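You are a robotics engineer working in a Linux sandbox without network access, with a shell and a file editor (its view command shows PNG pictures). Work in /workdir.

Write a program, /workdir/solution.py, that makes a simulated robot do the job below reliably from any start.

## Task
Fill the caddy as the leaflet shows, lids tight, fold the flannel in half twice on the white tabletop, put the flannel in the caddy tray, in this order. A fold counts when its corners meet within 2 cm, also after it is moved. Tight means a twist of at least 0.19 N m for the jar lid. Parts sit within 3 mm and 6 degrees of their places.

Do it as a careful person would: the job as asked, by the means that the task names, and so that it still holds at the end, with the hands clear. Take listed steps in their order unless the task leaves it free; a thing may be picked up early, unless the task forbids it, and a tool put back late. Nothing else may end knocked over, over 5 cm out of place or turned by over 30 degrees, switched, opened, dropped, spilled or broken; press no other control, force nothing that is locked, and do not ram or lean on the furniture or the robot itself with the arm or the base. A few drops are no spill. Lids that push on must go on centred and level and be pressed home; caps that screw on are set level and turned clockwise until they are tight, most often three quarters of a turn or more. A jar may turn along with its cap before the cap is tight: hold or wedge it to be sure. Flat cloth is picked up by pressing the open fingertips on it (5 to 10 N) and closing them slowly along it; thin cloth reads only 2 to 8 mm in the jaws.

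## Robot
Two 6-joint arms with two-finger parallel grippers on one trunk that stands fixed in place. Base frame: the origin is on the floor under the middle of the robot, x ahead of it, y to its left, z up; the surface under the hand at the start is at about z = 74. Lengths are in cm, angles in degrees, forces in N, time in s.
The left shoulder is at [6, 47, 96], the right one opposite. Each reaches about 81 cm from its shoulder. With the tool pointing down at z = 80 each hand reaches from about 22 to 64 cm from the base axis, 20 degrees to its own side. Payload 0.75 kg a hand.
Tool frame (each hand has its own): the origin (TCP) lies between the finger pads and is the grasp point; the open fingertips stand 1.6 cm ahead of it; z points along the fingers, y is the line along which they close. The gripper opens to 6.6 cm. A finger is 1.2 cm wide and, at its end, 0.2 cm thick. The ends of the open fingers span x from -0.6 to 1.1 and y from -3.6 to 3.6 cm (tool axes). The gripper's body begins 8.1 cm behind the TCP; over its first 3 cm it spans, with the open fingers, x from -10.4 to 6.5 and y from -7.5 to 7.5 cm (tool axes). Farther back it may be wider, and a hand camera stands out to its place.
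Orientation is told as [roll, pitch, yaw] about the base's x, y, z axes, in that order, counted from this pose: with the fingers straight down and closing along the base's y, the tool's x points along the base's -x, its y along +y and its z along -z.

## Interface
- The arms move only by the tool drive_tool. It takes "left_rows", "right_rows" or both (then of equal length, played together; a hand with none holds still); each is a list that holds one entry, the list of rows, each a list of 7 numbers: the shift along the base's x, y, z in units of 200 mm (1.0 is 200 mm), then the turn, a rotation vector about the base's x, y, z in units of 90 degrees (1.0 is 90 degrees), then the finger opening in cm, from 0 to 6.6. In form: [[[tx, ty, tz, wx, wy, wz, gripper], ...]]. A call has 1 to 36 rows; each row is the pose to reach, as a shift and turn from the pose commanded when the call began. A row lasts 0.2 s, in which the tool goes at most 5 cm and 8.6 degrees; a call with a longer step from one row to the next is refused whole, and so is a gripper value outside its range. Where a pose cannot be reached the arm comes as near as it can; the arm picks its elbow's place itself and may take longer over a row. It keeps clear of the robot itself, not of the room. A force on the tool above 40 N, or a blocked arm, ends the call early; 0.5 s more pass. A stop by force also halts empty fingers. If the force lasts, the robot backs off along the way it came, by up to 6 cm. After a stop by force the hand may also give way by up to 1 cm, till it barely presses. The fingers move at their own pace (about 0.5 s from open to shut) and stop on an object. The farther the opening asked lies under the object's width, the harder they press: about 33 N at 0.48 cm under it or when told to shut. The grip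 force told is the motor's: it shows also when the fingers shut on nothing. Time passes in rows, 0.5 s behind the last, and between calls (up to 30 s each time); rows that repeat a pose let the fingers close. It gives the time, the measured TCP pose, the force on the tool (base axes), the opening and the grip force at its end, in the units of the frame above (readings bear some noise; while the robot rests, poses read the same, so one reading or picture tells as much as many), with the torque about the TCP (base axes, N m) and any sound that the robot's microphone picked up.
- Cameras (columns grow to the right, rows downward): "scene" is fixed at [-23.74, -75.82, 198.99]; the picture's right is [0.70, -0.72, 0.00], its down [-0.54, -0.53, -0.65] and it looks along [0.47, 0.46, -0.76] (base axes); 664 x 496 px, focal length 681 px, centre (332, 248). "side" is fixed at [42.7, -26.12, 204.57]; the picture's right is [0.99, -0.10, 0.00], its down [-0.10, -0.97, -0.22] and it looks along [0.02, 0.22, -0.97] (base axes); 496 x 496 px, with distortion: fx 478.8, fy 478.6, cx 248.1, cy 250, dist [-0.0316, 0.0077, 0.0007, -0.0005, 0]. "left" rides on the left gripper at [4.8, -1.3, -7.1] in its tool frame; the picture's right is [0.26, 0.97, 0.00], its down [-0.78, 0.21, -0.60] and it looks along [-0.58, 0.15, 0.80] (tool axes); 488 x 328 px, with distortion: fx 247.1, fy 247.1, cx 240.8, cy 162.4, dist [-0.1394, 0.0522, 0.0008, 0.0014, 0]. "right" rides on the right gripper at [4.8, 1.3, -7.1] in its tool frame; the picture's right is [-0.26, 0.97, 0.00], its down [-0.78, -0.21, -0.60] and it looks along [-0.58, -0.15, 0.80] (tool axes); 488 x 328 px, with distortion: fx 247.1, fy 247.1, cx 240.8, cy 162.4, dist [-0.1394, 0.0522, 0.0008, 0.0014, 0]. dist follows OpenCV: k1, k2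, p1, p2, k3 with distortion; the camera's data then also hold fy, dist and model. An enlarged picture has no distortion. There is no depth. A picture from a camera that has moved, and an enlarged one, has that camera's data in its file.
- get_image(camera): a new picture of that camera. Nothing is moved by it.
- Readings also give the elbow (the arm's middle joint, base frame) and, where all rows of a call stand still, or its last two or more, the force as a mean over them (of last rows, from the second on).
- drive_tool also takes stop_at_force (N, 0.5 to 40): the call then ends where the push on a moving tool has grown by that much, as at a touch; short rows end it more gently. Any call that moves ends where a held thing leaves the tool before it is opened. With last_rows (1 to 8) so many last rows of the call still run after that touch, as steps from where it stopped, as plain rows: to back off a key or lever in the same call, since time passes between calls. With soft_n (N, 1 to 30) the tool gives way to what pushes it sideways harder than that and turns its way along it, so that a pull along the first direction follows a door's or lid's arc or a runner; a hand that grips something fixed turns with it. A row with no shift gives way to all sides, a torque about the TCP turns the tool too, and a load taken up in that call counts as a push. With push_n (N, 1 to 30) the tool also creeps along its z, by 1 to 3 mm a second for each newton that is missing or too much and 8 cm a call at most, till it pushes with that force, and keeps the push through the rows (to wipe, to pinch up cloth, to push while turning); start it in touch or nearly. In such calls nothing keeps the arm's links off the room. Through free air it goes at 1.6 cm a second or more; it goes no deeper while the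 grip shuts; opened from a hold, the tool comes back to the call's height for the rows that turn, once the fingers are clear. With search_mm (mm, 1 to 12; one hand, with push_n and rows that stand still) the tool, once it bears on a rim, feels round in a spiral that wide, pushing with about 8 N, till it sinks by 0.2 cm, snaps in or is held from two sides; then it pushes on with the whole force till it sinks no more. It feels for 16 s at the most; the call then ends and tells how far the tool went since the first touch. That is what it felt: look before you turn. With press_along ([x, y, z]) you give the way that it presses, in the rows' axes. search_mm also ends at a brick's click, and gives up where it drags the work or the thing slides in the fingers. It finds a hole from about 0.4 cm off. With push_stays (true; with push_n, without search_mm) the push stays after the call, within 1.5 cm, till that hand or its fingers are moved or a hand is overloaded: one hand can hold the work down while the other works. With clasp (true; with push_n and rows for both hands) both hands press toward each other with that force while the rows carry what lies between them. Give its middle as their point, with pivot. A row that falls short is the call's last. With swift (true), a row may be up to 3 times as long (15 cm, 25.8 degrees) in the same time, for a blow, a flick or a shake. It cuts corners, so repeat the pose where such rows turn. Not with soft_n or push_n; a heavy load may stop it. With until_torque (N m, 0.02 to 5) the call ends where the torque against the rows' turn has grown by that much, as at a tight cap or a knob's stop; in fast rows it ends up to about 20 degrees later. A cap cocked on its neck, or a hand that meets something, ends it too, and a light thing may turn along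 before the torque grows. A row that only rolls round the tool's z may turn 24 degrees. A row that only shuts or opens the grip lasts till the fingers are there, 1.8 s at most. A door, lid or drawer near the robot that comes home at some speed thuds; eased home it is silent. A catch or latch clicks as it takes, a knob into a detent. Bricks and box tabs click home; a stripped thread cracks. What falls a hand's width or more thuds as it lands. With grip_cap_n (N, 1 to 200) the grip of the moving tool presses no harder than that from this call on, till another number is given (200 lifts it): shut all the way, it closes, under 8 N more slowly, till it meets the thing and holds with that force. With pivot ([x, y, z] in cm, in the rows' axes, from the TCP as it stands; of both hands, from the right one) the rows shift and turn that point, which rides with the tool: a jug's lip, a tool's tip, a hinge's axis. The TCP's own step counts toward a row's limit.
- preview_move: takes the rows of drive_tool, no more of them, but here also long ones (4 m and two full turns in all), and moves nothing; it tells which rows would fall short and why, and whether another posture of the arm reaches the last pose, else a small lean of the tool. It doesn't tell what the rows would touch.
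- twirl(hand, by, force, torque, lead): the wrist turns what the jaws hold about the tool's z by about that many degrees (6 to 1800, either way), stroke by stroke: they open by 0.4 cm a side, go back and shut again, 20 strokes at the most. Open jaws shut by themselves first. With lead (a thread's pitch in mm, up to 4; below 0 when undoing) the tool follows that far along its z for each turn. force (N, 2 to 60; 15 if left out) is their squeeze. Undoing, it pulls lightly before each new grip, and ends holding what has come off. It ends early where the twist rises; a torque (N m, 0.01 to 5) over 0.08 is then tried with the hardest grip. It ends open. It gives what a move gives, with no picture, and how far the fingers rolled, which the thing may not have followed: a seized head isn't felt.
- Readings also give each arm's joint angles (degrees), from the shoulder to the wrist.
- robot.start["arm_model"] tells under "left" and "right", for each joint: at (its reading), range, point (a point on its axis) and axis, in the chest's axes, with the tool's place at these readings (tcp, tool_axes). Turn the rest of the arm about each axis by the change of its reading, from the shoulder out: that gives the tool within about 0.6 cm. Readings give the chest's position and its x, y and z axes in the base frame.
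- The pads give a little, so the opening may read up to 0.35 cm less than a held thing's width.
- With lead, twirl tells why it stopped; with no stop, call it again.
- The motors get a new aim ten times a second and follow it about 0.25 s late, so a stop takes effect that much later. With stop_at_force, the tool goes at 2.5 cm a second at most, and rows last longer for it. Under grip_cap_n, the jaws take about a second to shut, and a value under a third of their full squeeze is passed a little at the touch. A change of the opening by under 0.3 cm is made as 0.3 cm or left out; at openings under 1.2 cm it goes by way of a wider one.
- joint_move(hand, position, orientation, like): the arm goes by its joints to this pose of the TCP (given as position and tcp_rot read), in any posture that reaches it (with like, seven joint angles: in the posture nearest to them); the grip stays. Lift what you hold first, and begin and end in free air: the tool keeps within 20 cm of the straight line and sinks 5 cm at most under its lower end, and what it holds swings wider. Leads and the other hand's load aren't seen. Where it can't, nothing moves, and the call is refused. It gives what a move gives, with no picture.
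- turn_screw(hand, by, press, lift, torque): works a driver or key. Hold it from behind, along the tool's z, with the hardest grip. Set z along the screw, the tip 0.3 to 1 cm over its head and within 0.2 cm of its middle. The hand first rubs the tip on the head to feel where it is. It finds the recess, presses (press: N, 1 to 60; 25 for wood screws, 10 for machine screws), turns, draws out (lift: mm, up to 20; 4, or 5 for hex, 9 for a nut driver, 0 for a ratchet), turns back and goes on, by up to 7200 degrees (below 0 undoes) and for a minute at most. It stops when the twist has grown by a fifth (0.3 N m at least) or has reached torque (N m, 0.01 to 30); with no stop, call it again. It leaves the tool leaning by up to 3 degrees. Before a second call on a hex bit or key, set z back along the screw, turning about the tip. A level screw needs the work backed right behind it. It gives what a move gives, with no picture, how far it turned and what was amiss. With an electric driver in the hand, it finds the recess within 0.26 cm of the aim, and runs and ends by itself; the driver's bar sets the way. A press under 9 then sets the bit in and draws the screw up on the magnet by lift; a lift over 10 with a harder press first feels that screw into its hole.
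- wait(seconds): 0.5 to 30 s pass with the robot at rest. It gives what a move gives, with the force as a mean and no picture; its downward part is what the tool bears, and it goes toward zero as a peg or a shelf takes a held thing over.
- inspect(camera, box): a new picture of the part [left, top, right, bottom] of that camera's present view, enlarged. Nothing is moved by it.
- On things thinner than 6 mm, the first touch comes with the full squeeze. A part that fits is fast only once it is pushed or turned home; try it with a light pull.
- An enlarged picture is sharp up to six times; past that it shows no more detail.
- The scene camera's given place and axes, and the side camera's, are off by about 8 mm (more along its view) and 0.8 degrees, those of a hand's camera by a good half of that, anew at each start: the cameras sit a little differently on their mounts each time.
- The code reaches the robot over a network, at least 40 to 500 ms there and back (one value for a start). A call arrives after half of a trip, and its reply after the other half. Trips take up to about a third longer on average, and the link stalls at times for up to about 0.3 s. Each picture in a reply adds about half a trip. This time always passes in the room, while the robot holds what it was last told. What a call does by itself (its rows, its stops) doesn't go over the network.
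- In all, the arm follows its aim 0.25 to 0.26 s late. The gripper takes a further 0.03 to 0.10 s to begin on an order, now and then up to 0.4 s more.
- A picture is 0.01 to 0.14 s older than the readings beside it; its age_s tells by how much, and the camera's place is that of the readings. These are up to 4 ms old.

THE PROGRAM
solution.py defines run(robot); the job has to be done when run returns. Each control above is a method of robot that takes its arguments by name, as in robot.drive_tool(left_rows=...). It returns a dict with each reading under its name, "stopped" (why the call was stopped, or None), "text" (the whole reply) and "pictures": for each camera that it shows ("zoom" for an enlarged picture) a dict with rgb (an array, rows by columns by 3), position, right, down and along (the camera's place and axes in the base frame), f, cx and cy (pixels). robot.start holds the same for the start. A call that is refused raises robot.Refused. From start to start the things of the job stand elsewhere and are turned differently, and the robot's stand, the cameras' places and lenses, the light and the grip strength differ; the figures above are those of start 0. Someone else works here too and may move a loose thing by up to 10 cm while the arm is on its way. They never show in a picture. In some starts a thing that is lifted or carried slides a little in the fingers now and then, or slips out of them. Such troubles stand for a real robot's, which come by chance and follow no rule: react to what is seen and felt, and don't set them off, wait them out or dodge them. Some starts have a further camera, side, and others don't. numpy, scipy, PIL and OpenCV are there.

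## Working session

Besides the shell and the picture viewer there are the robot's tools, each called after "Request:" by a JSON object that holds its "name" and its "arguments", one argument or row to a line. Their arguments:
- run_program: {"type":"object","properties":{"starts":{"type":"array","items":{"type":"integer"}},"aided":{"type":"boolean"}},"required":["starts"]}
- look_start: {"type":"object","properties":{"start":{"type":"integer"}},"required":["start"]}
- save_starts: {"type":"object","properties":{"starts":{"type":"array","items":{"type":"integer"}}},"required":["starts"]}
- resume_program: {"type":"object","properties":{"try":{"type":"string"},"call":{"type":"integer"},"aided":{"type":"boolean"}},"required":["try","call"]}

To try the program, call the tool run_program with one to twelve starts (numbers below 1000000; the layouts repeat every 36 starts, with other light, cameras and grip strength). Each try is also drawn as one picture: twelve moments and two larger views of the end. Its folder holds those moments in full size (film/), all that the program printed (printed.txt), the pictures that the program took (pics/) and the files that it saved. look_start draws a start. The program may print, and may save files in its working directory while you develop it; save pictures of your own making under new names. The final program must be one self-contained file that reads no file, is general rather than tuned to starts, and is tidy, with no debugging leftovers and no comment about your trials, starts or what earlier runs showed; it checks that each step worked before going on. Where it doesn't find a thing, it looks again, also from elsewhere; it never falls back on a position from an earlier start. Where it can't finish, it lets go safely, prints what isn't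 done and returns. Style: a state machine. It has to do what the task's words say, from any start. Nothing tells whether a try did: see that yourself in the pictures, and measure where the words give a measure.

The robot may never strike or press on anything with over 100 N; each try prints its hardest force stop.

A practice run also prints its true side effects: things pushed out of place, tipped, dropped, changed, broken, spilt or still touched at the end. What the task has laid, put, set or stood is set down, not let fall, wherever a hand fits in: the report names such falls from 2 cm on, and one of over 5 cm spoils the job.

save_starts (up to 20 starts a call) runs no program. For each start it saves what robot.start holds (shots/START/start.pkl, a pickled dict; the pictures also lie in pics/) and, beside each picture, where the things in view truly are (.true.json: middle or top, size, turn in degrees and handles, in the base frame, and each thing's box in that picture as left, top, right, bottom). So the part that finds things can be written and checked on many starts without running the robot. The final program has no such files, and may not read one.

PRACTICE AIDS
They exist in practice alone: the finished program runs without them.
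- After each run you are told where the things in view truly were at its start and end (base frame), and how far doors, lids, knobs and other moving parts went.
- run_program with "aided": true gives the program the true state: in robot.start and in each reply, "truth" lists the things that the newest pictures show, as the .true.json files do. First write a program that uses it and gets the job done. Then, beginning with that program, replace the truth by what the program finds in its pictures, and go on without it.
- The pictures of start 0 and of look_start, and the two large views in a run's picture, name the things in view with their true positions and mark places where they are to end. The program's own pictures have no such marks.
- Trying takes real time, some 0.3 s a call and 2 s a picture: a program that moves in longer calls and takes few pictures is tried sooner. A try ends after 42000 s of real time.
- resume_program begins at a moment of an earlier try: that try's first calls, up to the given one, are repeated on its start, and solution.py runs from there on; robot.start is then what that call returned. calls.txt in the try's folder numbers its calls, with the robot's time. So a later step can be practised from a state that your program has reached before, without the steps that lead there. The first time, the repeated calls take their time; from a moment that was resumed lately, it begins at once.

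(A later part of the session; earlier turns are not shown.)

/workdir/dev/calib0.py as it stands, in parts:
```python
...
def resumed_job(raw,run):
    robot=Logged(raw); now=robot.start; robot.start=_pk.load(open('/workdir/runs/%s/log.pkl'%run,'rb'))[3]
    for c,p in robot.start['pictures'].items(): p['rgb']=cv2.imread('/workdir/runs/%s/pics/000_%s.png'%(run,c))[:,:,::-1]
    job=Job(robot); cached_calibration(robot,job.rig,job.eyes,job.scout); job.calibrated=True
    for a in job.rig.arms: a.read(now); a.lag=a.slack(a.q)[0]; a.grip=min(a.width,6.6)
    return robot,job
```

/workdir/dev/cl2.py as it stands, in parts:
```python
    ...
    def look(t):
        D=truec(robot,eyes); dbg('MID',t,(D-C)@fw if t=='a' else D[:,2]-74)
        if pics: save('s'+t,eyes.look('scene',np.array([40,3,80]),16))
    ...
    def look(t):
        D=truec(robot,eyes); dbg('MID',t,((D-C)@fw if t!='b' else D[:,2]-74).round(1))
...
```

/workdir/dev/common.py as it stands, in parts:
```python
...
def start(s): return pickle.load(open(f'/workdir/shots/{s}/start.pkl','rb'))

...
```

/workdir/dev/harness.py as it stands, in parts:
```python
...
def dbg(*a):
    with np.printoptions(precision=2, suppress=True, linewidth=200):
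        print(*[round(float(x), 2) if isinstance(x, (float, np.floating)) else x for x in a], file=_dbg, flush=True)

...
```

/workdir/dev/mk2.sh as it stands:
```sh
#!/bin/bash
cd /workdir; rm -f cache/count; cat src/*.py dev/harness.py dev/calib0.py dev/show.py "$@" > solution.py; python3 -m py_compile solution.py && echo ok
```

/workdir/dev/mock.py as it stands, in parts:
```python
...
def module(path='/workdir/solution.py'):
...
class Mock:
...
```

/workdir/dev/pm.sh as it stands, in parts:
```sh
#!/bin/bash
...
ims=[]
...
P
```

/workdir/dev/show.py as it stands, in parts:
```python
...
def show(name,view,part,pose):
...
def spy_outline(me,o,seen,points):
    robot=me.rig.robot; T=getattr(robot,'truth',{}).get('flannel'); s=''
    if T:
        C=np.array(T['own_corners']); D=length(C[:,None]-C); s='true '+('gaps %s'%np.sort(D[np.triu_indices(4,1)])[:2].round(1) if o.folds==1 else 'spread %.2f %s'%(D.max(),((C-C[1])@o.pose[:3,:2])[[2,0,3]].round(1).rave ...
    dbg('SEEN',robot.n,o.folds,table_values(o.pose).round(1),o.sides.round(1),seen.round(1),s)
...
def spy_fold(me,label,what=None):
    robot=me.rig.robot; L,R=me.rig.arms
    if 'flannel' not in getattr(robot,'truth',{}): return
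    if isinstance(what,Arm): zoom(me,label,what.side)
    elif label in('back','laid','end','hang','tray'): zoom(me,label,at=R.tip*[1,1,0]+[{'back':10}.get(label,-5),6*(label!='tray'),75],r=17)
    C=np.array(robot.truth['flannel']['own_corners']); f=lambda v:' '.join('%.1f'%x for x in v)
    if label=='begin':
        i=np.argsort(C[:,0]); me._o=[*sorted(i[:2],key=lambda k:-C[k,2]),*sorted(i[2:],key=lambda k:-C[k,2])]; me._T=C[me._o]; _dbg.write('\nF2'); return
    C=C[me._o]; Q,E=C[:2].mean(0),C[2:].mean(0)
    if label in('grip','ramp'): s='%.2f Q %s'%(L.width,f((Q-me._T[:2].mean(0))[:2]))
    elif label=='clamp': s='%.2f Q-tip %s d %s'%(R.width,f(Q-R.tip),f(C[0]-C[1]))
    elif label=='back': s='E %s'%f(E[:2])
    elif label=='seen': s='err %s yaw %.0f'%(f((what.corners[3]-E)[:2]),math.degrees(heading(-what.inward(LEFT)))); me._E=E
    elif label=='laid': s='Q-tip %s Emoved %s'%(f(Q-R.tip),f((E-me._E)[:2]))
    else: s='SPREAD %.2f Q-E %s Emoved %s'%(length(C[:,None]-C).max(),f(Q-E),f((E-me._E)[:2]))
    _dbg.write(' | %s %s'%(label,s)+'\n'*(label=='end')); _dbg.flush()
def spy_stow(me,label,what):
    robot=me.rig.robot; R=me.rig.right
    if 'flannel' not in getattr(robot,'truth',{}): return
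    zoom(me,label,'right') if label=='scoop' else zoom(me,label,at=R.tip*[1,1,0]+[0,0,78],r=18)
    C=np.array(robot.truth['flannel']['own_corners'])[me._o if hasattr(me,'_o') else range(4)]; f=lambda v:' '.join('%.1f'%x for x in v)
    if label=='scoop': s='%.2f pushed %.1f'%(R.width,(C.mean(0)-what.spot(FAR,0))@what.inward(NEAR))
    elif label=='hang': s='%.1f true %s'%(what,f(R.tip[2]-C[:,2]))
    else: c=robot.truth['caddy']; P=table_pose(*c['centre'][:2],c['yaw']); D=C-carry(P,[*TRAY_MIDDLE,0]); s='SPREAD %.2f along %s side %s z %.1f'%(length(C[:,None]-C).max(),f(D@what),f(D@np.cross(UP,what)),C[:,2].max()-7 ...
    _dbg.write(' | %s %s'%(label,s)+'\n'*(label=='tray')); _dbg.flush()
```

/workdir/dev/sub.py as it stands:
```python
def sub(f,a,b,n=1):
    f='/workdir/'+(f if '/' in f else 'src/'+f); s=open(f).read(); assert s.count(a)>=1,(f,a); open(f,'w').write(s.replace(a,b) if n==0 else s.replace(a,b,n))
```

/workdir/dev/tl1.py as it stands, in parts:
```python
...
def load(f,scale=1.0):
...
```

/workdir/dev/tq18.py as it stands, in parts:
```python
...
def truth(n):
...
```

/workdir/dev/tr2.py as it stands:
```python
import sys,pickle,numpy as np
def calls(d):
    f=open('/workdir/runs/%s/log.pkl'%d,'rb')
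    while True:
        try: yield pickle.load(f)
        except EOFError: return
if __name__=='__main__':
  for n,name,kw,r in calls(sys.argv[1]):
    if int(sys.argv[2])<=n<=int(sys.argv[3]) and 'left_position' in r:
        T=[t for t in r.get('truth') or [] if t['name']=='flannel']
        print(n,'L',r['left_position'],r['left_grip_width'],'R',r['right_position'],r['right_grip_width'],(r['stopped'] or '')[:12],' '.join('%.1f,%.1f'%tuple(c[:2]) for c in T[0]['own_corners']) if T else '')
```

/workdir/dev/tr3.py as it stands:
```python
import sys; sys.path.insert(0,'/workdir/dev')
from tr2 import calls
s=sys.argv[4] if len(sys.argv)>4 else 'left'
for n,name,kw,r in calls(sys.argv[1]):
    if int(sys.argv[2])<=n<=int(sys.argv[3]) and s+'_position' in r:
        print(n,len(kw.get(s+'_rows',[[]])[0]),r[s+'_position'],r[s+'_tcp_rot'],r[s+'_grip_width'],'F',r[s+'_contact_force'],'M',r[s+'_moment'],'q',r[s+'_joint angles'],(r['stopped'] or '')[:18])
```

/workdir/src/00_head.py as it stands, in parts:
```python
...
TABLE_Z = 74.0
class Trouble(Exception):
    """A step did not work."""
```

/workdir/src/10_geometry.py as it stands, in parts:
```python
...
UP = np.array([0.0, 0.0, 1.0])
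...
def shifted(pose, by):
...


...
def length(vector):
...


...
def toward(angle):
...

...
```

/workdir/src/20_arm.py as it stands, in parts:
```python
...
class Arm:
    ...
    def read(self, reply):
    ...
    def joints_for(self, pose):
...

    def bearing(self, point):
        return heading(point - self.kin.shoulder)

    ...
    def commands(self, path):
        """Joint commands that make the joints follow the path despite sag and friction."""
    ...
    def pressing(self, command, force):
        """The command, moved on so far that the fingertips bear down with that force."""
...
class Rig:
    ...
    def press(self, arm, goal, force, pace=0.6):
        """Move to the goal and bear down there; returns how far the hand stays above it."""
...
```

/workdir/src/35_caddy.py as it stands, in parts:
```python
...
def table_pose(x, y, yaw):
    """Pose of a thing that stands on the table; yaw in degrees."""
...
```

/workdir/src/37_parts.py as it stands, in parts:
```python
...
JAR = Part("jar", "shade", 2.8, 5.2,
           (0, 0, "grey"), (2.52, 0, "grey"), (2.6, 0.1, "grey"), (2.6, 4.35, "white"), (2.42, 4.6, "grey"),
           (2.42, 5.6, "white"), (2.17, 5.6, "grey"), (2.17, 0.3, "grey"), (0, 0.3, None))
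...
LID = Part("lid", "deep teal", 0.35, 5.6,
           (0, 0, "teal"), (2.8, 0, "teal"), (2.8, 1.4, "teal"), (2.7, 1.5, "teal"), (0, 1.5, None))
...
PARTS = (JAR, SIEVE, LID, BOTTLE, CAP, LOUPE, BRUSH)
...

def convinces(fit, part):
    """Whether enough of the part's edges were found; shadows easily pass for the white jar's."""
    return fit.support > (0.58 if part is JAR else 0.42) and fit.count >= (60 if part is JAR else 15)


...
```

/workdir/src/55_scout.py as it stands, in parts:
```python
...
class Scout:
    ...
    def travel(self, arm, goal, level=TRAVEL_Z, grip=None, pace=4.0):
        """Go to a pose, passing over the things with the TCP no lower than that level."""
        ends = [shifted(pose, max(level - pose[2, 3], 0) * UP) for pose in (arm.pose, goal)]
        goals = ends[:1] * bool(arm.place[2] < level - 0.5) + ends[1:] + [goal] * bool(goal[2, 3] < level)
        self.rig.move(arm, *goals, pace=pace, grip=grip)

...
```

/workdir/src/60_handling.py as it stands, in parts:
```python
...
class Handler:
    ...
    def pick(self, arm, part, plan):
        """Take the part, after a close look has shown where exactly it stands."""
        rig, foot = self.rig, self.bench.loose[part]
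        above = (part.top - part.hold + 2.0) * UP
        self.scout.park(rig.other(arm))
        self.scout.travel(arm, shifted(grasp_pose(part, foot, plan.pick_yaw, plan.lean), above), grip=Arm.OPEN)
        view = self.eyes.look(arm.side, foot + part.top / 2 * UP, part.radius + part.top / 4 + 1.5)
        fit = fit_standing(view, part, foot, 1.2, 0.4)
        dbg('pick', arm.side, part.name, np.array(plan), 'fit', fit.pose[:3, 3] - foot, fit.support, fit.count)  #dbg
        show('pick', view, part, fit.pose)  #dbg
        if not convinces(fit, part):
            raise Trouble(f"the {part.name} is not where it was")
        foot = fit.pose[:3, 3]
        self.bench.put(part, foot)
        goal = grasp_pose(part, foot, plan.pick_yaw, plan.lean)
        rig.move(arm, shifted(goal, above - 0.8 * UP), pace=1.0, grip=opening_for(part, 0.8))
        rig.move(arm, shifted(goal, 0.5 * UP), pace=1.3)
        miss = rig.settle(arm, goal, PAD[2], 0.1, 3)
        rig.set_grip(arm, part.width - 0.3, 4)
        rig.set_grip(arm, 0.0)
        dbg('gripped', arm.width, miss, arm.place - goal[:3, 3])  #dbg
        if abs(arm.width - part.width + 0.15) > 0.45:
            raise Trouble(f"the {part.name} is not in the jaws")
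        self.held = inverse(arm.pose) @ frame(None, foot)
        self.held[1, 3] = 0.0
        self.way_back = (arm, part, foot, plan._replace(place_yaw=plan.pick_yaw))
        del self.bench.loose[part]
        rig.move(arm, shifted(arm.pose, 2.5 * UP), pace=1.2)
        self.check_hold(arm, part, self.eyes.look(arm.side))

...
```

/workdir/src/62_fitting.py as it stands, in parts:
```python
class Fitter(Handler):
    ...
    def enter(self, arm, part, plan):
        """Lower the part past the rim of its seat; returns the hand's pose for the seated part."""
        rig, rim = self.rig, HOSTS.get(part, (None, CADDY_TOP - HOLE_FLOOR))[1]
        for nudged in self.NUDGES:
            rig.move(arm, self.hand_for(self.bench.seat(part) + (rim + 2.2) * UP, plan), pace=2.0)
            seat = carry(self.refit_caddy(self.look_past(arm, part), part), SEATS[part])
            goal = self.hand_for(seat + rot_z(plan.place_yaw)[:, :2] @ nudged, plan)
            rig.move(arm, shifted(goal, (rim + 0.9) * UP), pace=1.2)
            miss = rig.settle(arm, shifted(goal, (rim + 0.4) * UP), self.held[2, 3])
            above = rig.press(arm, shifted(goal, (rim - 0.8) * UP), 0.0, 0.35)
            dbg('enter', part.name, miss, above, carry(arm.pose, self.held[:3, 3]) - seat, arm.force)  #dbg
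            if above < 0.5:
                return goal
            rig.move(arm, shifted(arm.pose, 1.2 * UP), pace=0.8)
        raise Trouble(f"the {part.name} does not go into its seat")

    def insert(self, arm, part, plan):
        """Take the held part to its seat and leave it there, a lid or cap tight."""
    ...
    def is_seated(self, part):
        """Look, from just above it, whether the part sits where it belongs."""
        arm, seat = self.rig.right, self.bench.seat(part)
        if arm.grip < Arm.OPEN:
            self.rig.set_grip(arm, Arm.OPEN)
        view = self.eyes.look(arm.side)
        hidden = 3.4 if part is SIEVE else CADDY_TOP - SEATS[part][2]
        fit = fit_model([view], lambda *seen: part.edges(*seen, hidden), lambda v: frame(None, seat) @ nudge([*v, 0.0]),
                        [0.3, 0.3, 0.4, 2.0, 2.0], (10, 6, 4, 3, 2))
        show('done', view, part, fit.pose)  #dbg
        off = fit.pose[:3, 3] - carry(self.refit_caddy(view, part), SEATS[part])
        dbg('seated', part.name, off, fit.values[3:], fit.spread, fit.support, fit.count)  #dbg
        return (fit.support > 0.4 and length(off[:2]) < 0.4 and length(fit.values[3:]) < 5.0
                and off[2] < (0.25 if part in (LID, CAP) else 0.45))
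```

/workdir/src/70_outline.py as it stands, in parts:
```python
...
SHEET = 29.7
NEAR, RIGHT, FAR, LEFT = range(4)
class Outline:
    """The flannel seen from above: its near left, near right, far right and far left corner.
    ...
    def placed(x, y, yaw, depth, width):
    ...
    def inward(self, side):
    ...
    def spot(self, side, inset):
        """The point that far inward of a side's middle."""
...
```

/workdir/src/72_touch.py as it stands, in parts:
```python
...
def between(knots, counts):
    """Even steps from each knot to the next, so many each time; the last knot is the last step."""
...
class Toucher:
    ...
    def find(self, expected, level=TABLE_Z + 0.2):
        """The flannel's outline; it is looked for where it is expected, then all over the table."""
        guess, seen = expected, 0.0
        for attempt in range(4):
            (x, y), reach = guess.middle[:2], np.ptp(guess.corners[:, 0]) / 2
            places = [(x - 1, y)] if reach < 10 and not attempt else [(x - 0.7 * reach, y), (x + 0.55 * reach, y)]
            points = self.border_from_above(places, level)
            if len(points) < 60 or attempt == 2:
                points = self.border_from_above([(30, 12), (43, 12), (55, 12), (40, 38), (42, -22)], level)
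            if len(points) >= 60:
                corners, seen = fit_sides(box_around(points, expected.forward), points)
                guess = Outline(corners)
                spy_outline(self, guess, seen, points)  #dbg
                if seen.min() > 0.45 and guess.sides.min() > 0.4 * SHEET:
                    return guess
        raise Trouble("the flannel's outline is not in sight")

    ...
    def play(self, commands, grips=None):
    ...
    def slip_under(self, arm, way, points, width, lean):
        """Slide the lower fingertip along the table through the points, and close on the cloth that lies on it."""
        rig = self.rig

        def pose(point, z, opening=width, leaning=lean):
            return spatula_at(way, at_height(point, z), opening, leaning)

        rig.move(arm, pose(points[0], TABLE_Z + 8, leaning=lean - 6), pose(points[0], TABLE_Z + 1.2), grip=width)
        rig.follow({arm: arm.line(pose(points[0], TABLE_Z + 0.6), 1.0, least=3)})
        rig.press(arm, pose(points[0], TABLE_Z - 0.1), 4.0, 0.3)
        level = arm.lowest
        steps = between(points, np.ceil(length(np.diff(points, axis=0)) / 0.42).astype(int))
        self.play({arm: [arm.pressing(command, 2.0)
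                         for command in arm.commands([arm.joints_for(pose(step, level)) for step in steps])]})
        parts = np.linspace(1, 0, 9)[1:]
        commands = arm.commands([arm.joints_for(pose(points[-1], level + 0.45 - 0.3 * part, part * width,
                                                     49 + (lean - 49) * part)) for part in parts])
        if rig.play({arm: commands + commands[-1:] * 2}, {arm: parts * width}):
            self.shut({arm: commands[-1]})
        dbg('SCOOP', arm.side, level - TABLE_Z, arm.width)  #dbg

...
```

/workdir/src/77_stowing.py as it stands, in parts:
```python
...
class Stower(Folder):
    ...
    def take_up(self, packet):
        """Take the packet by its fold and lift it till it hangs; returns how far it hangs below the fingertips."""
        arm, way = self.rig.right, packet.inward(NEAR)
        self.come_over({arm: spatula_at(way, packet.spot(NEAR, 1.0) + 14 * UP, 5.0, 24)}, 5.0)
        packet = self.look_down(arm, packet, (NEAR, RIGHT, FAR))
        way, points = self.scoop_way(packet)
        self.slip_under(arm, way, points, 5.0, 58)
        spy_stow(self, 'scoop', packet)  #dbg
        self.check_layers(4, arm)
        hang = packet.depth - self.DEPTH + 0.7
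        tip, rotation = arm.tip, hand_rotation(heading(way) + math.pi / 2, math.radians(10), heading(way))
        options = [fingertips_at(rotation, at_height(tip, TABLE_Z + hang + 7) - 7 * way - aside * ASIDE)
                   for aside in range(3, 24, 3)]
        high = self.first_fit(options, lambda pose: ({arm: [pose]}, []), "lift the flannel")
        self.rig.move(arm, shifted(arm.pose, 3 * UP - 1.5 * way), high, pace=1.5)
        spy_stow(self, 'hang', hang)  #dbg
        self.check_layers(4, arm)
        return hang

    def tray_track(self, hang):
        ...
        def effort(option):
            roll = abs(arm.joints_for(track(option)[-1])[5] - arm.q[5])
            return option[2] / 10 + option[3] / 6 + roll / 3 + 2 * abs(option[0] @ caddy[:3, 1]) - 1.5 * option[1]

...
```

View /workdir/view/m.png

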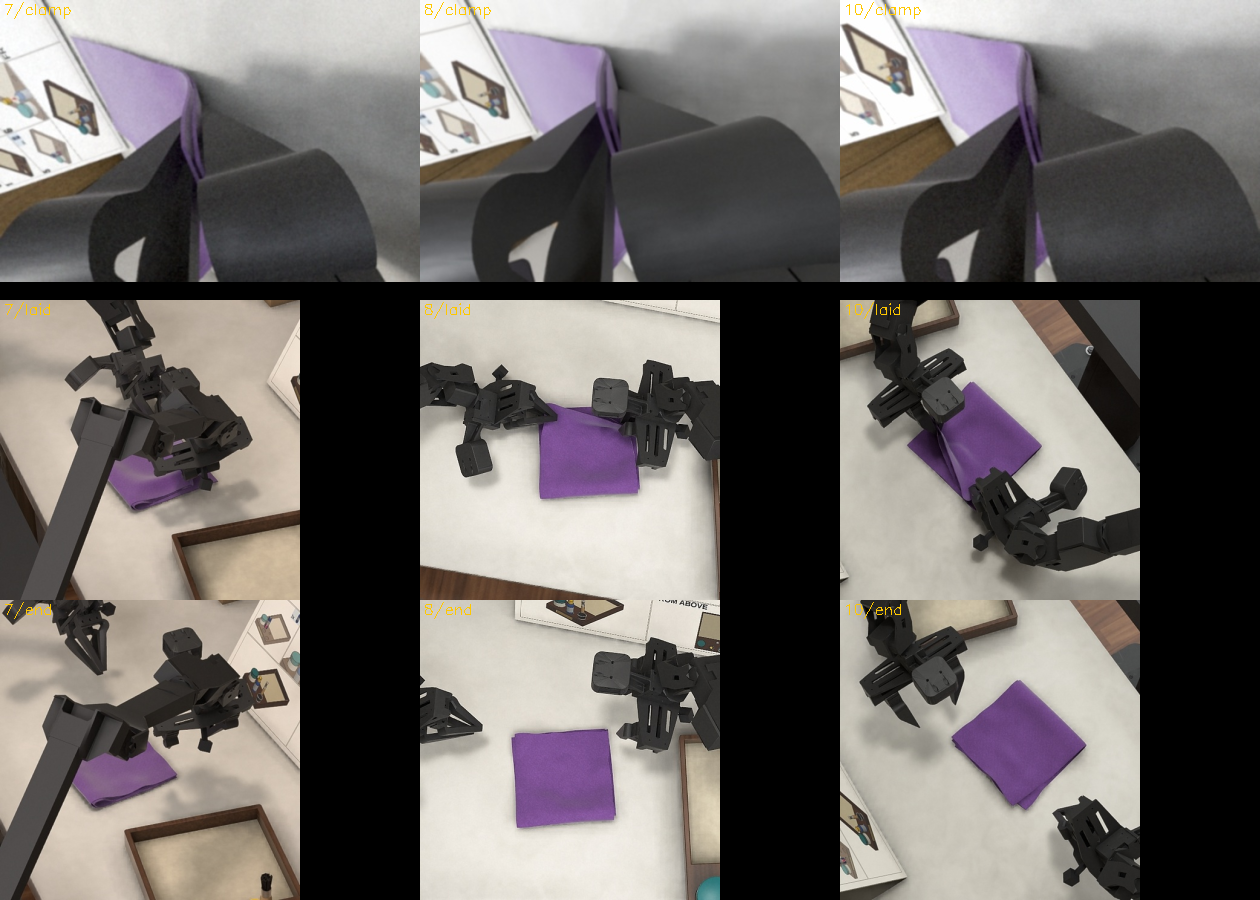

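```bash
cd /workdir && cat dev/f5.py dev/exp74.py; python3 - <<'EOF'
import sys; sys.path.insert(0,'dev')
from sub import sub
sub('72_touch.py','''        rig.press(arm, pose(points[0], TABLE_Z - 0.1), 4.0, 0.3)
        level = arm.lowest
        steps = between(points, np.ceil(length(np.diff(points, axis=0)) / 0.42).astype(int))
        self.play({arm: [arm.pressing(command, 2.0)
                         for command in arm.commands([arm.joints_for(pose(step, level)) for step in steps])]})
''','''        rig.press(arm, pose(points[0], TABLE_Z), 3.0, 0.3)
        steps = between(points, np.ceil(length(np.diff(points, axis=0)) / 0.42).astype(int))
        rises, level = np.clip(0.04 * (np.arange(len(steps)) - 5), 0, 0.15), arm.lowest
        for lift in (0.02, 0.1, 0.2):
            poses = [pose(step, level + lift + rise) for step, rise in zip(steps, rises)]
            nearest = np.argmin([length(some[:3, 3] - arm.place) for some in poses])
            if not rig.play({arm: arm.commands([arm.joints_for(some) for some in poses[nearest:]])}, stop_at_force=22):
                break
            dbg('JAM', arm.side, lift)  #dbg
        else:
            raise Trouble("the fingertip does not slide on the table")
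''')
sub('72_touch.py',"if seen.min() > 0.45 and guess.sides.min() > 0.4 * SHEET:","if seen.min() > 0.3 and seen.mean() > 0.68 and guess.sides.min() > 0.4 * SHEET:")
sub('72_touch.py',"dbg('SCOOP', arm.side, level - TABLE_Z, arm.width)","dbg('SCOOP', arm.side, level - TABLE_Z, arm.width)")
sub('77_stowing.py',"(NEAR, RIGHT, FAR))","(NEAR, LEFT))")
sub('62_fitting.py',"            if above < 0.5:\n","            if above < (0.62 if part is LID else 0.3):\n")
sub('62_fitting.py',"return (fit.support > 0.4 and length","return (fit.support > 0.25 and length")
sub('37_parts.py','''def convinces(fit, part):
    """Whether enough of the part's edges were found; shadows easily pass for the white jar's."""
    return fit.support > (0.58 if part is JAR else 0.42) and''','''def convinces(fit, part, expected=False):
    """Whether enough of the part's edges were found; shadows easily pass for the white jar's."""
    return fit.support > (0.36 if expected else 0.58 if part is JAR else 0.42) and''')
sub('60_handling.py',"if not convinces(fit, part):","if not convinces(fit, part, True):")
sub('20_arm.py','''    def bearing(self, point):''','''    def drawn_in(self, pose):
        """The pose, moved toward the shoulder as far as it takes to come within reach."""
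        way = -toward(self.bearing(pose[:3, 3]))
        options = [shifted(pose, step * way) for step in np.arange(0.0, 10.0, 0.5)]
        return next((option for option in options if self.joints_for(option)[2] > math.radians(24)), pose)

    def bearing(self, point):''')
sub('55_scout.py',"ends = [shifted(pose, max(level - pose[2, 3], 0) * UP) for pose in (arm.pose, goal)]","ends = [arm.drawn_in(shifted(pose, max(level - pose[2, 3], 0) * UP)) for pose in (arm.pose, goal)]")
EOF
grep -n "def kin\|q\[2\]" src/20_arm.py; python3 - <<'EOF'
import sys; sys.path.insert(0,'/workdir/dev')
from mock import *
S=module(); m=Mock(S); print(np.degrees(m.rig.right.kin.bend))
EOF
```

```text
RESUME={415:('083_start0',(36.5,1.8,-1.2)),450:('083_start1',(36.2,3.9,.2)),480:('083_start3',(36.5,6,2)),432:('083_start9',(36.5,2.1,.7))}
def resumed_strip(raw):
    t=raw.start['t']
    for n,(run,place) in RESUME.items():
        f=open('/workdir/runs/%s/log.pkl'%run,'rb')
        while True:
            k,_,_,e=_pk.load(f); d=e if 'right_position' in e else d
            if k==n: break
        if length(np.array(d['right_position'])-raw.start['right_position'])+length(np.array(d['left_position'])-raw.start['left_position'])<.3: break
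    robot,job=resumed_job(raw,run); job.to_do=[]; job.bench.seated=list(PARTS);
    job.flannel=Outline.placed(*place,HALF_SHEET,SHEET); job.folds=1; job.eyes.look('scene'); c=robot.truth['caddy']; job.eyes.caddy=table_pose(*c['centre'][:2],c['yaw']); return robot,job
def main(raw):
    robot,job=resumed_strip(raw); job.TRIES=1; job.give_up=lambda:None; job.stow=lambda:None; job.run()
66:                    and math.radians(elbow) < q[2] < math.radians(152) and q[4] > 0.25)
11.227661912948118
```

```bash
cd /workdir && cat > dev/rs.py <<'EOF'
def resumed_cloth(raw):
    """finds the run and call that this resume starts from, and restores the job from its log"""
    import glob,re
    want=np.array(raw.start['right_position']+raw.start['left_position']); best=(9,)
    for run in open('/workdir/cache/sources').read().split():
        for d in glob.glob('/workdir/runs/%s'%run):
            f=open(d+'/log.pkl','rb'); last=None
            try:
                while True:
                    k,name,_,e=_pk.load(f); last=e if 'right_position' in e else last
                    best=min(best,(length(np.array(last['right_position']+last['left_position'])-want)+abs(last['t']-raw.start['t'])/300,-k,d.split('/')[-1]))
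            except EOFError: pass
    _,n,run=best; n=-n; robot,job=resumed_job(raw,run); job.to_do=[]; job.bench.seated=list(PARTS); job.eyes.look('scene'); c=robot.truth['caddy']
    if length(job.eyes.caddy[:2,3]-c['centre'][:2])>1.5: job.eyes.caddy=table_pose(*c['centre'][:2],c['yaw'])
    for l in open('/workdir/runs/%s/debug.txt'%run):
        if l.startswith('SEEN'):
            w=l.replace('[',' ').replace(']',' ').split()
            if int(w[1])<=n+1: job.folds=int(w[2]); job.flannel=Outline.placed(*map(float,w[3:6]),SHEET/(1+(job.folds>0)),SHEET/(1+(job.folds>1))); job.drags=int(job.folds==1 and abs(float(w[5]))>45)
    dbg('FROM',run,n,best[0]); return robot,job
EOF
cat > dev/exp75.py <<'EOF'
def main(raw):
    robot,job=resumed_cloth(raw); job.TRIES=2; job.run()
EOF
echo '102_*' > cache/sources; dev/mk2.sh dev/rs.py dev/exp75.py; grep -n '' runs/102_start7/calls.txt | sed -n '514,520p' | cut -c1-120
```

```text
ok
514:514 831.9 s drive_tool
515:515 832.0 s get_image
516:516 833.3 s drive_tool
517:517 833.3 s get_image
518:518 836.2 s drive_tool
519:519 841.6 s drive_tool
520:520 841.7 s get_image
```

Request:
{"name": "resume_program", "arguments": {
  "try": "102_start7",
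  "call": 517,
  "aided": true
}}

```text
start 7: the program ran to its end; ended at 884 s after 24 calls; force stops 0; side effects: none; picture: runs/103_start7/film.png
truly, at the start (base frame, cm): caddy middle [45.3, -28.9, 75.5], turned -8.0 degrees; soaking jar middle [57.2, 28.4, 76.8], turned -20.0 degrees; ring sieve middle [40.3, 46.4, 76.3], turned 124.0 degrees; silver wash bottle middle [48.5, 54.2, 78.5], turned 147.0 degrees; eye loupe middle [35.8, 21.9, 76.2], turned -58.0 degrees; ring brush middle [29.2, 34.6, 78.5], turned -107.0 degrees; jar lid middle [43.2, 29.1, 74.7], turned 175.0 degrees; bottle cap middle [31.4, 28.0, 75.0], turned 62.0 degrees; flannel middle [49.9, 5.5, 74.2], its own corners [[34.3, 19.0, 74.1], [35.9, -9.5, 74.3], [65.5, -8.1, 74.1], [64.0, 20.5, 74.1]], 96% lying open; white tabletop top [56.2, 7.5, 74.0], turned -90.0 degrees; caddy tray top [45.9, -24.3, 74.8], turned -8.0 degrees
truly, at the end (base frame, cm): caddy middle [45.3, -28.9, 75.5], turned -8.0 degrees; soaking jar middle [37.6, -37.9, 77.6], turned 144.0 degrees; ring sieve middle [37.6, -37.9, 77.5], turned 174.0 degrees; silver wash bottle middle [44.5, -40.9, 79.3], turned 117.0 degrees; eye loupe middle [51.1, -41.7, 77.0], turned -55.0 degrees; ring brush middle [48.3, -36.4, 79.3], turned 28.0 degrees; jar lid middle [37.6, -37.9, 80.0], turned -125.0 degrees; bottle cap middle [44.5, -40.9, 83.4], turned 55.0 degrees; flannel middle [44.7, -24.2, 75.2], its own corners [[36.9, -30.4, 75.4], [37.7, -30.7, 74.9], [37.1, -30.1, 75.0], [36.8, -30.6, 75.2]], 26% lying open; white tabletop top [56.2, 7.5, 74.0], turned -90.0 degrees; caddy tray top [45.9, -24.3, 74.8], turned -8.0 degrees
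done
```

Request:
{"name": "resume_program", "arguments": {
  "try": "102_start8",
  "call": 462,
  "aided": true
}}

```text
start 8: the program ran to its end; ended at 800 s after 24 calls; force stops 0; side effects: none; picture: runs/104_start8/film.png
truly, at the start (base frame, cm): caddy middle [41.1, -26.3, 75.5], turned -78.0 degrees; soaking jar middle [27.4, 19.5, 76.8], turned 53.0 degrees; ring sieve middle [46.1, 43.5, 76.3], turned 17.0 degrees; silver wash bottle middle [34.7, 32.5, 78.5], turned -56.0 degrees; eye loupe middle [42.1, 53.4, 76.2], turned 174.0 degrees; ring brush middle [36.4, 43.3, 78.5], turned -117.0 degrees; jar lid middle [45.3, 26.1, 74.7], turned 38.0 degrees; bottle cap middle [29.3, 11.3, 75.0], turned 155.0 degrees; flannel middle [48.2, 4.5, 74.2], its own corners [[31.9, 17.2, 74.1], [34.9, -11.2, 74.3], [64.5, -8.3, 74.1], [61.6, 20.2, 74.1]], 96% lying open; white tabletop top [56.2, 7.5, 74.0], turned -90.0 degrees; caddy tray top [45.6, -25.4, 74.8], turned -78.0 degrees
truly, at the end (base frame, cm): caddy middle [41.1, -26.3, 75.5], turned -78.0 degrees; soaking jar middle [30.0, -22.0, 77.6], turned -114.0 degrees; silver wash bottle middle [29.5, -29.5, 79.3], turned -109.0 degrees; eye loupe middle [30.9, -35.9, 77.0], turned 56.0 degrees; ring brush middle [35.0, -31.6, 79.3], turned -140.0 degrees; jar lid middle [30.0, -22.0, 80.0], turned 165.0 degrees; bottle cap middle [29.5, -29.4, 83.5], turned 136.0 degrees; flannel middle [45.7, -25.1, 75.2], its own corners [[37.3, -19.3, 75.4], [37.3, -20.8, 74.9], [37.8, -19.6, 75.0], [37.4, -19.3, 75.2]], 26% lying open; white tabletop top [56.2, 7.5, 74.0], turned -90.0 degrees; caddy tray top [45.6, -25.4, 74.8], turned -78.0 degrees
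done
```

```bash
cd /workdir; for d in runs/103_* runs/104_*; do echo == $d; sed 's/  */ /g; s/\[ /[/g' $d/debug.txt | cut -c1-240; done
```

```text
== runs/103_start7
FROM 102_start7 517 0.02
SEEN 3 2 [42.4 4.2 8.1] [15.2 14.7 14.5 14.5] [1. 0.6 0.6 1. ] true spread 0.93 [0. 0.3 -0.6 0.2 -0.1 0. ]
DOWN right [0.69 0. 0.94 0.62] [0.66 0.19 0.17 0.31]
SCOOP right 0.16 0.46
 | scoop 0.46 pushed 0.9 | hang 10.5 true 11.5 10.7 11.4 11.7TRAY [1. 0.] (1, 10, 0)
caddy_view 4.0 0.93 88 [-0.08 0.01 -0.07 -0.27 -0.33 -0.09] [0.07 0.1 0.14 1.14 1.24 0.5 ]
TRAY [1. 0.] (1, 10, 0)
 | tray SPREAD 0.99 along -8.2 -7.4 -8.1 -8.3 side -7.1 -7.3 -6.8 -7.3 z 1.4
SEEN 24 2 [45.6 -23.7 175.5] [15. 15. 14.5 15.2] [1. 1. 1. 1.] true spread 0.99 [0.6 -0.6 0.8 -0.2 0.9 -0. ]
== runs/104_start8
FROM 102_start8 462 0.02
SEEN 3 2 [44.4 2.7 15.6] [15.3 13.8 14.5 14.9] [1. 0.9 0.8 1. ] true spread 1.12 [0.5 0.5 0.4 0.3 0.5 -0. ]
DOWN right [0.56 0. 0.88 0.69] [0.14 0.07 0.44 0.32]
SCOOP right 0.28 0.32
 | scoop 0.32 pushed 1.4 | hang 10.5 true 11.7 10.4 11.5 11.7TRAY [1. -0.] (1, 10, 0)
caddy_view 4.0 0.9 70 [-0.13 0.09 -0.01 -0.28 -0.35 -0.02] [0.09 0.11 0.18 1.24 1.47 0.55]
TRAY [1. 0.] (1, 10, 0)
 | tray SPREAD 1.58 along -7.5 -6.0 -7.1 -7.5 side -7.0 -7.3 -6.6 -6.9 z 1.4
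SEEN 24 2 [45.4 -25.4 101.5] [14.2 15.1 15. 15.2] [1. 0.9 1. 1. ] true spread 1.58 [1.1 -0.7 1.5 -0.3 1.4 -0.4]
```

```bash
cd /workdir && python3 - <<'EOF'
import sys; sys.path.insert(0,'dev')
from sub import sub
sub('77_stowing.py',"- 1.5 * option[1]","+ 3.0 * option[1]")
sub('dev/show.py','''    C=np.array(robot.truth['flannel']['own_corners'])[me._o if hasattr(me,'_o') else range(4)]; f=lambda v:' '.join('%.1f'%x for x in v)
    if label=='scoop': s='%.2f pushed %.1f'%(R.width,(C.mean(0)-what.spot(FAR,0))@what.inward(NEAR))''','''    C=np.array(robot.truth['flannel']['own_corners']); f=lambda v:' '.join('%.1f'%x for x in v)
    if label=='scoop': me._u=np.argsort(-C[:,2])
    C=C[me._u]
    if label=='scoop': s='%.2f pushed %s'%(R.width,f((C-what.spot(FAR,0))@what.inward(NEAR)))''')
sub('dev/show.py',"""'spread %.2f %s'%(D.max(),((C-C[1])@o.pose[:3,:2])[[2,0,3]].round(1).ravel())""","""'spread %.2f x %s y %s'%(D.max(),*((C-C.mean(0))@o.pose[:3,:2])[np.argsort(-C[:,2])].round(1).T)""")
sub('dev/show.py',"f(D@what),f(D@np.cross(UP,what))","f(-D@what),f(D@np.cross(UP,what))")
EOF
dev/mk2.sh dev/rs.py dev/exp75.py; cat > dev/l.sh <<'EOF'
#!/bin/bash
# last n runs' cloth logs
cd /workdir; for d in $(ls -d runs/[0-9]* | tail -${1:-1}); do echo "== ${d#runs/} $(tail -1 $d/printed.txt)"; sed -n '/^SEEN\|^FROM/,$p' $d/debug.txt | grep -vE '^(FROM|DOWN|caddy_view|TRUE|PINCH1|$)' | sed 's/SCOOP [a-z]* [-0-9.]* [-0-9.]*//g; s/DOWN.*//; s/  */ /g; s/\[ /[/g; s/\[(array.*//' | tr '\n' '~' | sed 's/~ |/ |/g; s/~~*/\n/g' | grep -vE "${X:-^NONE}" | cut -c1-${W:-330}; done
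EOF
chmod +x dev/l.sh
```

```text
ok
```

Request:
{"name": "resume_program", "arguments": {
  "try": "102_start7",
  "call": 517,
  "aided": true
}}

```text
start 7: the program ran to its end; ended at 923 s after 47 calls; force stops 0; side effects: none; picture: runs/105_start7/film.png
truly, at the start (base frame, cm): caddy middle [45.3, -28.9, 75.5], turned -8.0 degrees; soaking jar middle [57.2, 28.4, 76.8], turned -20.0 degrees; ring sieve middle [40.3, 46.4, 76.3], turned 124.0 degrees; silver wash bottle middle [48.5, 54.2, 78.5], turned 147.0 degrees; eye loupe middle [35.8, 21.9, 76.2], turned -58.0 degrees; ring brush middle [29.2, 34.6, 78.5], turned -107.0 degrees; jar lid middle [43.2, 29.1, 74.7], turned 175.0 degrees; bottle cap middle [31.4, 28.0, 75.0], turned 62.0 degrees; flannel middle [49.9, 5.5, 74.2], its own corners [[34.3, 19.0, 74.1], [35.9, -9.5, 74.3], [65.5, -8.1, 74.1], [64.0, 20.5, 74.1]], 96% lying open; white tabletop top [56.2, 7.5, 74.0], turned -90.0 degrees; caddy tray top [45.9, -24.3, 74.8], turned -8.0 degrees
truly, at the end (base frame, cm): caddy middle [45.3, -28.9, 75.5], turned -8.0 degrees; soaking jar middle [37.6, -37.9, 77.6], turned 144.0 degrees; silver wash bottle middle [44.5, -40.9, 79.3], turned 117.0 degrees; eye loupe middle [51.1, -41.7, 77.0], turned -55.0 degrees; ring brush middle [48.3, -36.4, 79.3], turned 28.0 degrees; jar lid middle [37.6, -37.9, 80.0], turned -125.0 degrees; bottle cap middle [44.5, -40.9, 83.4], turned 55.0 degrees; flannel middle [45.9, -24.4, 75.2], its own corners [[51.3, -32.3, 74.9], [51.6, -32.3, 75.6], [51.7, -32.0, 75.2], [51.8, -32.3, 75.0]], 26% lying open; white tabletop top [56.2, 7.5, 74.0], turned -90.0 degrees; caddy tray top [45.9, -24.3, 74.8], turned -8.0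 degrees
stow: the fingers do not hold the flannel as meant
done
```

Request:
{"name": "resume_program", "arguments": {
  "try": "102_start8",
  "call": 462,
  "aided": true
}}

```text
start 8: the program ran to its end; ended at 838 s after 43 calls; force stops 0; side effects: none; picture: runs/106_start8/film.png
truly, at the start (base frame, cm): caddy middle [41.1, -26.3, 75.5], turned -78.0 degrees; soaking jar middle [27.4, 19.5, 76.8], turned 53.0 degrees; ring sieve middle [46.1, 43.5, 76.3], turned 17.0 degrees; silver wash bottle middle [34.7, 32.5, 78.5], turned -56.0 degrees; eye loupe middle [42.1, 53.4, 76.2], turned 174.0 degrees; ring brush middle [36.4, 43.3, 78.5], turned -117.0 degrees; jar lid middle [45.3, 26.1, 74.7], turned 38.0 degrees; bottle cap middle [29.3, 11.3, 75.0], turned 155.0 degrees; flannel middle [48.2, 4.5, 74.2], its own corners [[31.9, 17.2, 74.1], [34.9, -11.2, 74.3], [64.5, -8.3, 74.1], [61.6, 20.2, 74.1]], 96% lying open; white tabletop top [56.2, 7.5, 74.0], turned -90.0 degrees; caddy tray top [45.6, -25.4, 74.8], turned -78.0 degrees
truly, at the end (base frame, cm): caddy middle [41.1, -26.3, 75.5], turned -78.0 degrees; soaking jar middle [30.0, -22.0, 77.6], turned -114.0 degrees; silver wash bottle middle [29.5, -29.5, 79.3], turned -109.0 degrees; eye loupe middle [30.9, -35.9, 77.0], turned 56.0 degrees; ring brush middle [35.0, -31.6, 79.3], turned -140.0 degrees; jar lid middle [30.0, -22.0, 80.0], turned 165.0 degrees; bottle cap middle [29.5, -29.4, 83.5], turned 136.0 degrees; flannel middle [45.4, -25.1, 75.2], its own corners [[39.0, -32.6, 74.9], [39.3, -32.6, 75.7], [39.8, -33.1, 75.3], [39.1, -32.9, 75.0]], 26% lying open; white tabletop top [56.2, 7.5, 74.0], turned -90.0 degrees; caddy tray top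 [45.6, -25.4, 74.8], turned -78.0 degrees
stow: the fingers do not hold the flannel as meant
done
```

```bash
cd /workdir; dev/l.sh 2; dev/pm.sh 300 3 '105_start7/scoop.jpg' '105_start7/hang.jpg' '105_start7/tray.jpg' '106_start8/scoop.jpg' '106_start8/hang.jpg' '106_start8/tray.jpg'
```

```text
== 105_start7 done
SEEN 3 2 [42.4 4.2 8.1] [15.2 14.7 14.5 14.5] [1. 0.6 0.6 1. ] true spread 0.93 x [0.2 0.2 0.1 -0.4] y [-0.1 0.2 -0.1 0.1]
 | scoop 0.90 pushed 2.3 2.8 2.6 2.2
TROUBLE 12 stow the fingers do not hold the flannel as meant 
SEEN 22 2 [45.7 4.7 8.4] [15.2 14.6 14.2 14.4] [1. 0.4 0.6 0.8] true spread 0.88 x [-0.1 0.3 0.1 -0.3] y [-0.2 0.2 -0.1 0.1]
SEEN 26 2 [45.8 4.7 8.9] [15. 14.5 14.7 14.6] [1. 1. 1. 1.] true spread 0.88 x [-0.1 0.3 0.1 -0.3] y [-0.2 0.2 -0.1 0.1]
 | scoop 0.30 pushed 0.1 0.5 0.4 -0.1 | hang 10.3 true 10.1 10.7 11.2 10.9TRAY [-1. -0.] (-1, 10, 0)
TRAY [-1. 0.] (-1, 10, 0) | tray SPREAD 0.76 along 6.6 6.7 6.8 6.3 side 7.2 6.9 7.2 7.2 z 1.6
SEEN 47 2 [46.4 -23.8 -9. ] [14.9 14.5 14.4 14.4] [1. 1. 1. 1.] true spread 0.76 x [0. 0.1 0.2 -0.3] y [-0.1 0.2 -0. -0.1]
== 106_start8 done
SEEN 3 2 [44.4 2.7 15.7] [15.4 13.9 14.5 14.9] [1. 0.8 0.8 1. ] true spread 1.12 x [-0.4 0.2 0.1 0. ] y [-0.2 0.3 -0.2 0.1]
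 | scoop 0.86 pushed 1.8 2.5 2.3 2.4
TROUBLE 12 stow the fingers do not hold the flannel as meant 
SEEN 22 2 [46.9 3.4 16.2] [15.3 14.3 14.2 14.7] [1. 0.6 0.4 1. ] true spread 1.14 x [-0.5 0.3 0.1 0.1] y [-0.2 0.2 -0.2 0.2]
 | scoop 0.32 pushed 0.5 1.2 1.2 1.2 | hang 10.5 true 10.0 11.1 11.4 11.4TRAY [-1. 0.] (-1, 10, 0)
TRAY [-1. 0.] (-1, 10, 0) | tray SPREAD 1.02 along 5.9 6.5 6.2 5.9 side 7.5 7.1 7.8 7.8 z 1.7
SEEN 43 2 [45. -25.1 -84.6] [14.3 14.6 14.6 14.6] [1. 1. 1. 1.] true spread 1.02 x [-0.2 0.3 0.1 -0.2] y [0. 0.5 -0.2 -0.3]
```

View /workdir/view/m.png

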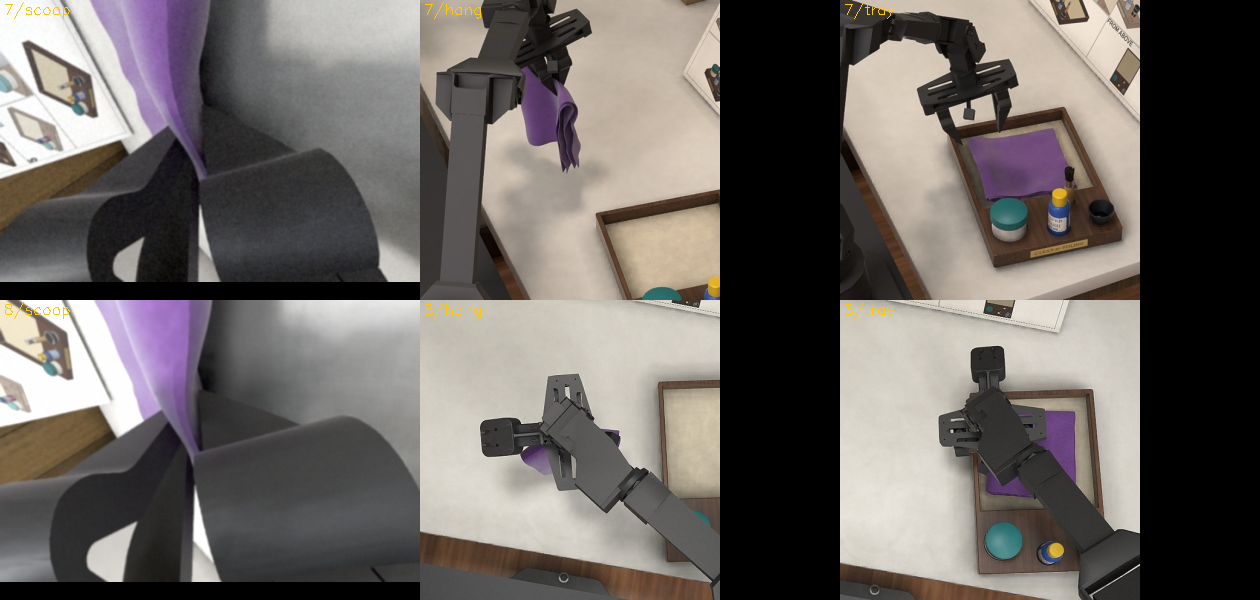

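```bash
cd /workdir && for r in 103_start7 105_start7 104_start8 106_start8; do echo $r; grep -E 'SCOOP|JAM|DOWN' $r/debug.txt 2>/dev/null || grep -E 'SCOOP|JAM|DOWN' runs/$r/debug.txt | cut -c1-70; python3 dev/tr3.py $r 8 11 right | cut -c1-125; done; python3 dev/tr3.py 105_start7 31 34 right | cut -c1-125;  python3 dev/tr3.py 106_start8 27 30 right | cut -c1-125
```

```text
103_start7
DOWN right [0.69 0.   0.94 0.62] [0.66 0.19 0.17 0.31]
SCOOP right 0.16 0.46
8 3 [34.32, 2.05, 78.17] [-59.7, 3.9, 97.2] 5.02 F [-2.1, -6.5, 5.3] M [-0.08, -0.06, -0.21] q [76.9, 53.0, 0.0, 81.7, -78.4,
9 5 [34.76, 1.9, 77.65] [-59.7, 3.5, 96.7] 5.02 F [-2.2, -8.4, 7.3] M [-0.12, -0.21, -0.1] q [76.3, 53.7, 0.0, 81.4, -78.8, 5
10 16 [40.5, 2.61, 77.72] [-59.4, 3.9, 97.0] 5.02 F [-4.7, -9.8, 5.6] M [-0.05, -0.14, -0.18] q [70.2, 57.0, 0.0, 73.5, -78.9
11 10 [39.54, 2.58, 76.04] [-50.2, 3.6, 97.4] 0.46 F [1.3, 5.8, -1.2] M [-0.13, -0.18, -0.1] q [69.4, 56.5, 0.0, 72.2, -67.1,
105_start7
DOWN right [0.69 0.   0.94 0.62] [0.72 0.22 0.2  0.3 ]
SCOOP right 0.19 0.9
DOWN right [0.69 0.   0.94 0.62] [0.74 0.07 0.14 0.12]
SCOOP right 0.01 0.3
8 3 [34.32, 1.97, 78.11] [-59.7, 3.9, 97.0] 5.02 F [-2.3, -8.5, 5.7] M [-0.12, -0.06, -0.22] q [76.8, 53.0, 0.0, 81.8, -78.2,
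9 5 [34.69, 2.0, 77.68] [-59.7, 3.1, 96.9] 5.02 F [-0.6, -3.0, 5.5] M [-0.07, -0.11, -0.22] q [76.4, 53.6, 0.0, 81.5, -78.9, 
10 16 [40.5, 2.64, 77.78] [-59.3, 3.6, 97.0] 5.02 F [-4.4, -9.8, 6.3] M [-0.1, -0.15, -0.11] q [70.2, 56.9, 0.0, 73.5, -78.7,
11 10 [39.49, 2.51, 76.07] [-50.1, 3.7, 97.6] 0.9 F [0.6, 3.4, -0.1] M [-0.17, -0.15, -0.11] q [69.4, 56.3, 0.0, 72.5, -67.1,
104_start8
DOWN right [0.56 0.   0.88 0.69] [0.14 0.07 0.44 0.32]
SCOOP right 0.28 0.32
8 3 [35.13, 1.63, 77.4] [-57.7, -3.4, 106.1] 4.96 F [-2.6, -7.6, 4.9] M [0.03, 0.14, -0.04] q [73.2, 48.5, 0.0, 92.6, -93.5, 
9 5 [35.2, 1.71, 77.03] [-58.0, -3.9, 106.2] 4.9 F [-5.6, -8.9, 10.5] M [-0.12, 0.25, -0.01] q [73.1, 49.2, 0.0, 92.3, -94.7,
10 16 [41.25, 3.37, 77.39] [-57.8, -4.0, 106.1] 4.96 F [-3.5, -9.9, 5.1] M [-0.02, -0.2, -0.14] q [66.9, 53.3, 0.0, 81.5, -91
11 10 [40.38, 3.15, 76.16] [-49.6, -4.0, 105.6] 0.32 F [0.0, -0.9, 0.1] M [-0.04, -0.17, -0.05] q [66.2, 52.6, 0.0, 80.3, -77
106_start8
DOWN right [0.5  0.   0.88 0.69] [0.09 0.05 0.37 0.36]
SCOOP right 0.28 0.86
DOWN right [0.56 0.   0.88 0.62] [0.18 0.09 0.3  0.43]
SCOOP right 0.29 0.32
8 3 [35.14, 1.62, 77.34] [-57.5, -3.9, 105.6] 4.96 F [-2.4, -7.1, 4.7] M [0.0, -0.11, -0.03] q [73.2, 48.6, 0.0, 92.4, -93.1,
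9 5 [35.16, 1.7, 77.04] [-57.8, -3.6, 105.8] 4.9 F [-5.4, -10.2, 11.4] M [-0.15, 0.27, -0.01] q [73.3, 49.2, 0.0, 92.1, -93.6
10 16 [41.23, 3.38, 77.33] [-57.7, -3.7, 105.9] 4.96 F [-4.8, -8.4, 5.2] M [-0.07, -0.19, -0.1] q [67.0, 53.5, 0.0, 81.2, -91
11 10 [40.23, 3.09, 75.86] [-49.3, -3.6, 105.6] 0.86 F [-0.5, -0.9, 0.1] M [-0.11, -0.18, -0.1] q [66.3, 52.9, 0.0, 80.3, -77
31 3 [37.81, 2.17, 78.16] [-59.7, 3.8, 98.8] 4.98 F [-1.0, -6.8, 4.7] M [-0.11, -0.03, -0.14] q [72.7, 53.8, 0.0, 79.8, -81.1
32 5 [37.68, 2.37, 77.43] [-59.4, 3.4, 98.6] 4.93 F [-3.7, -12.2, 8.2] M [-0.02, 0.23, 0.15] q [72.9, 54.9, 0.0, 79.0, -80.9,
33 17 [43.84, 3.23, 77.57] [-59.5, 3.7, 98.8] 4.98 F [-5.3, -11.2, 5.5] M [-0.09, -0.16, -0.13] q [66.8, 59.5, 0.0, 68.5, -79
34 10 [42.98, 3.09, 76.32] [-50.4, 3.4, 98.9] 0.3 F [2.2, 2.6, -0.1] M [-0.17, -0.17, -0.11] q [65.9, 58.7, 0.0, 67.0, -66.4,
27 3 [37.5, 2.31, 77.48] [-57.7, -3.7, 106.2] 5.02 F [-3.0, -6.4, 5.1] M [-0.02, -0.1, -0.19] q [70.6, 50.1, 0.0, 88.7, -93.3
28 5 [37.56, 2.3, 77.08] [-57.9, -3.7, 105.8] 4.93 F [-7.1, -13.0, 10.6] M [-0.14, 0.28, 0.17] q [70.7, 50.8, 0.0, 88.2, -93.
29 17 [43.78, 3.82, 77.37] [-57.6, -3.8, 105.8] 5.02 F [-5.4, -7.8, 5.1] M [-0.08, -0.17, -0.12] q [64.5, 55.6, 0.0, 76.2, -8
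30 10 [43.1, 3.87, 76.51] [-49.9, -4.0, 105.2] 0.32 F [0.6, 0.0, 0.2] M [0.08, -0.07, 0.14] q [63.8, 55.0, 0.0, 74.1, -73.8, 
```

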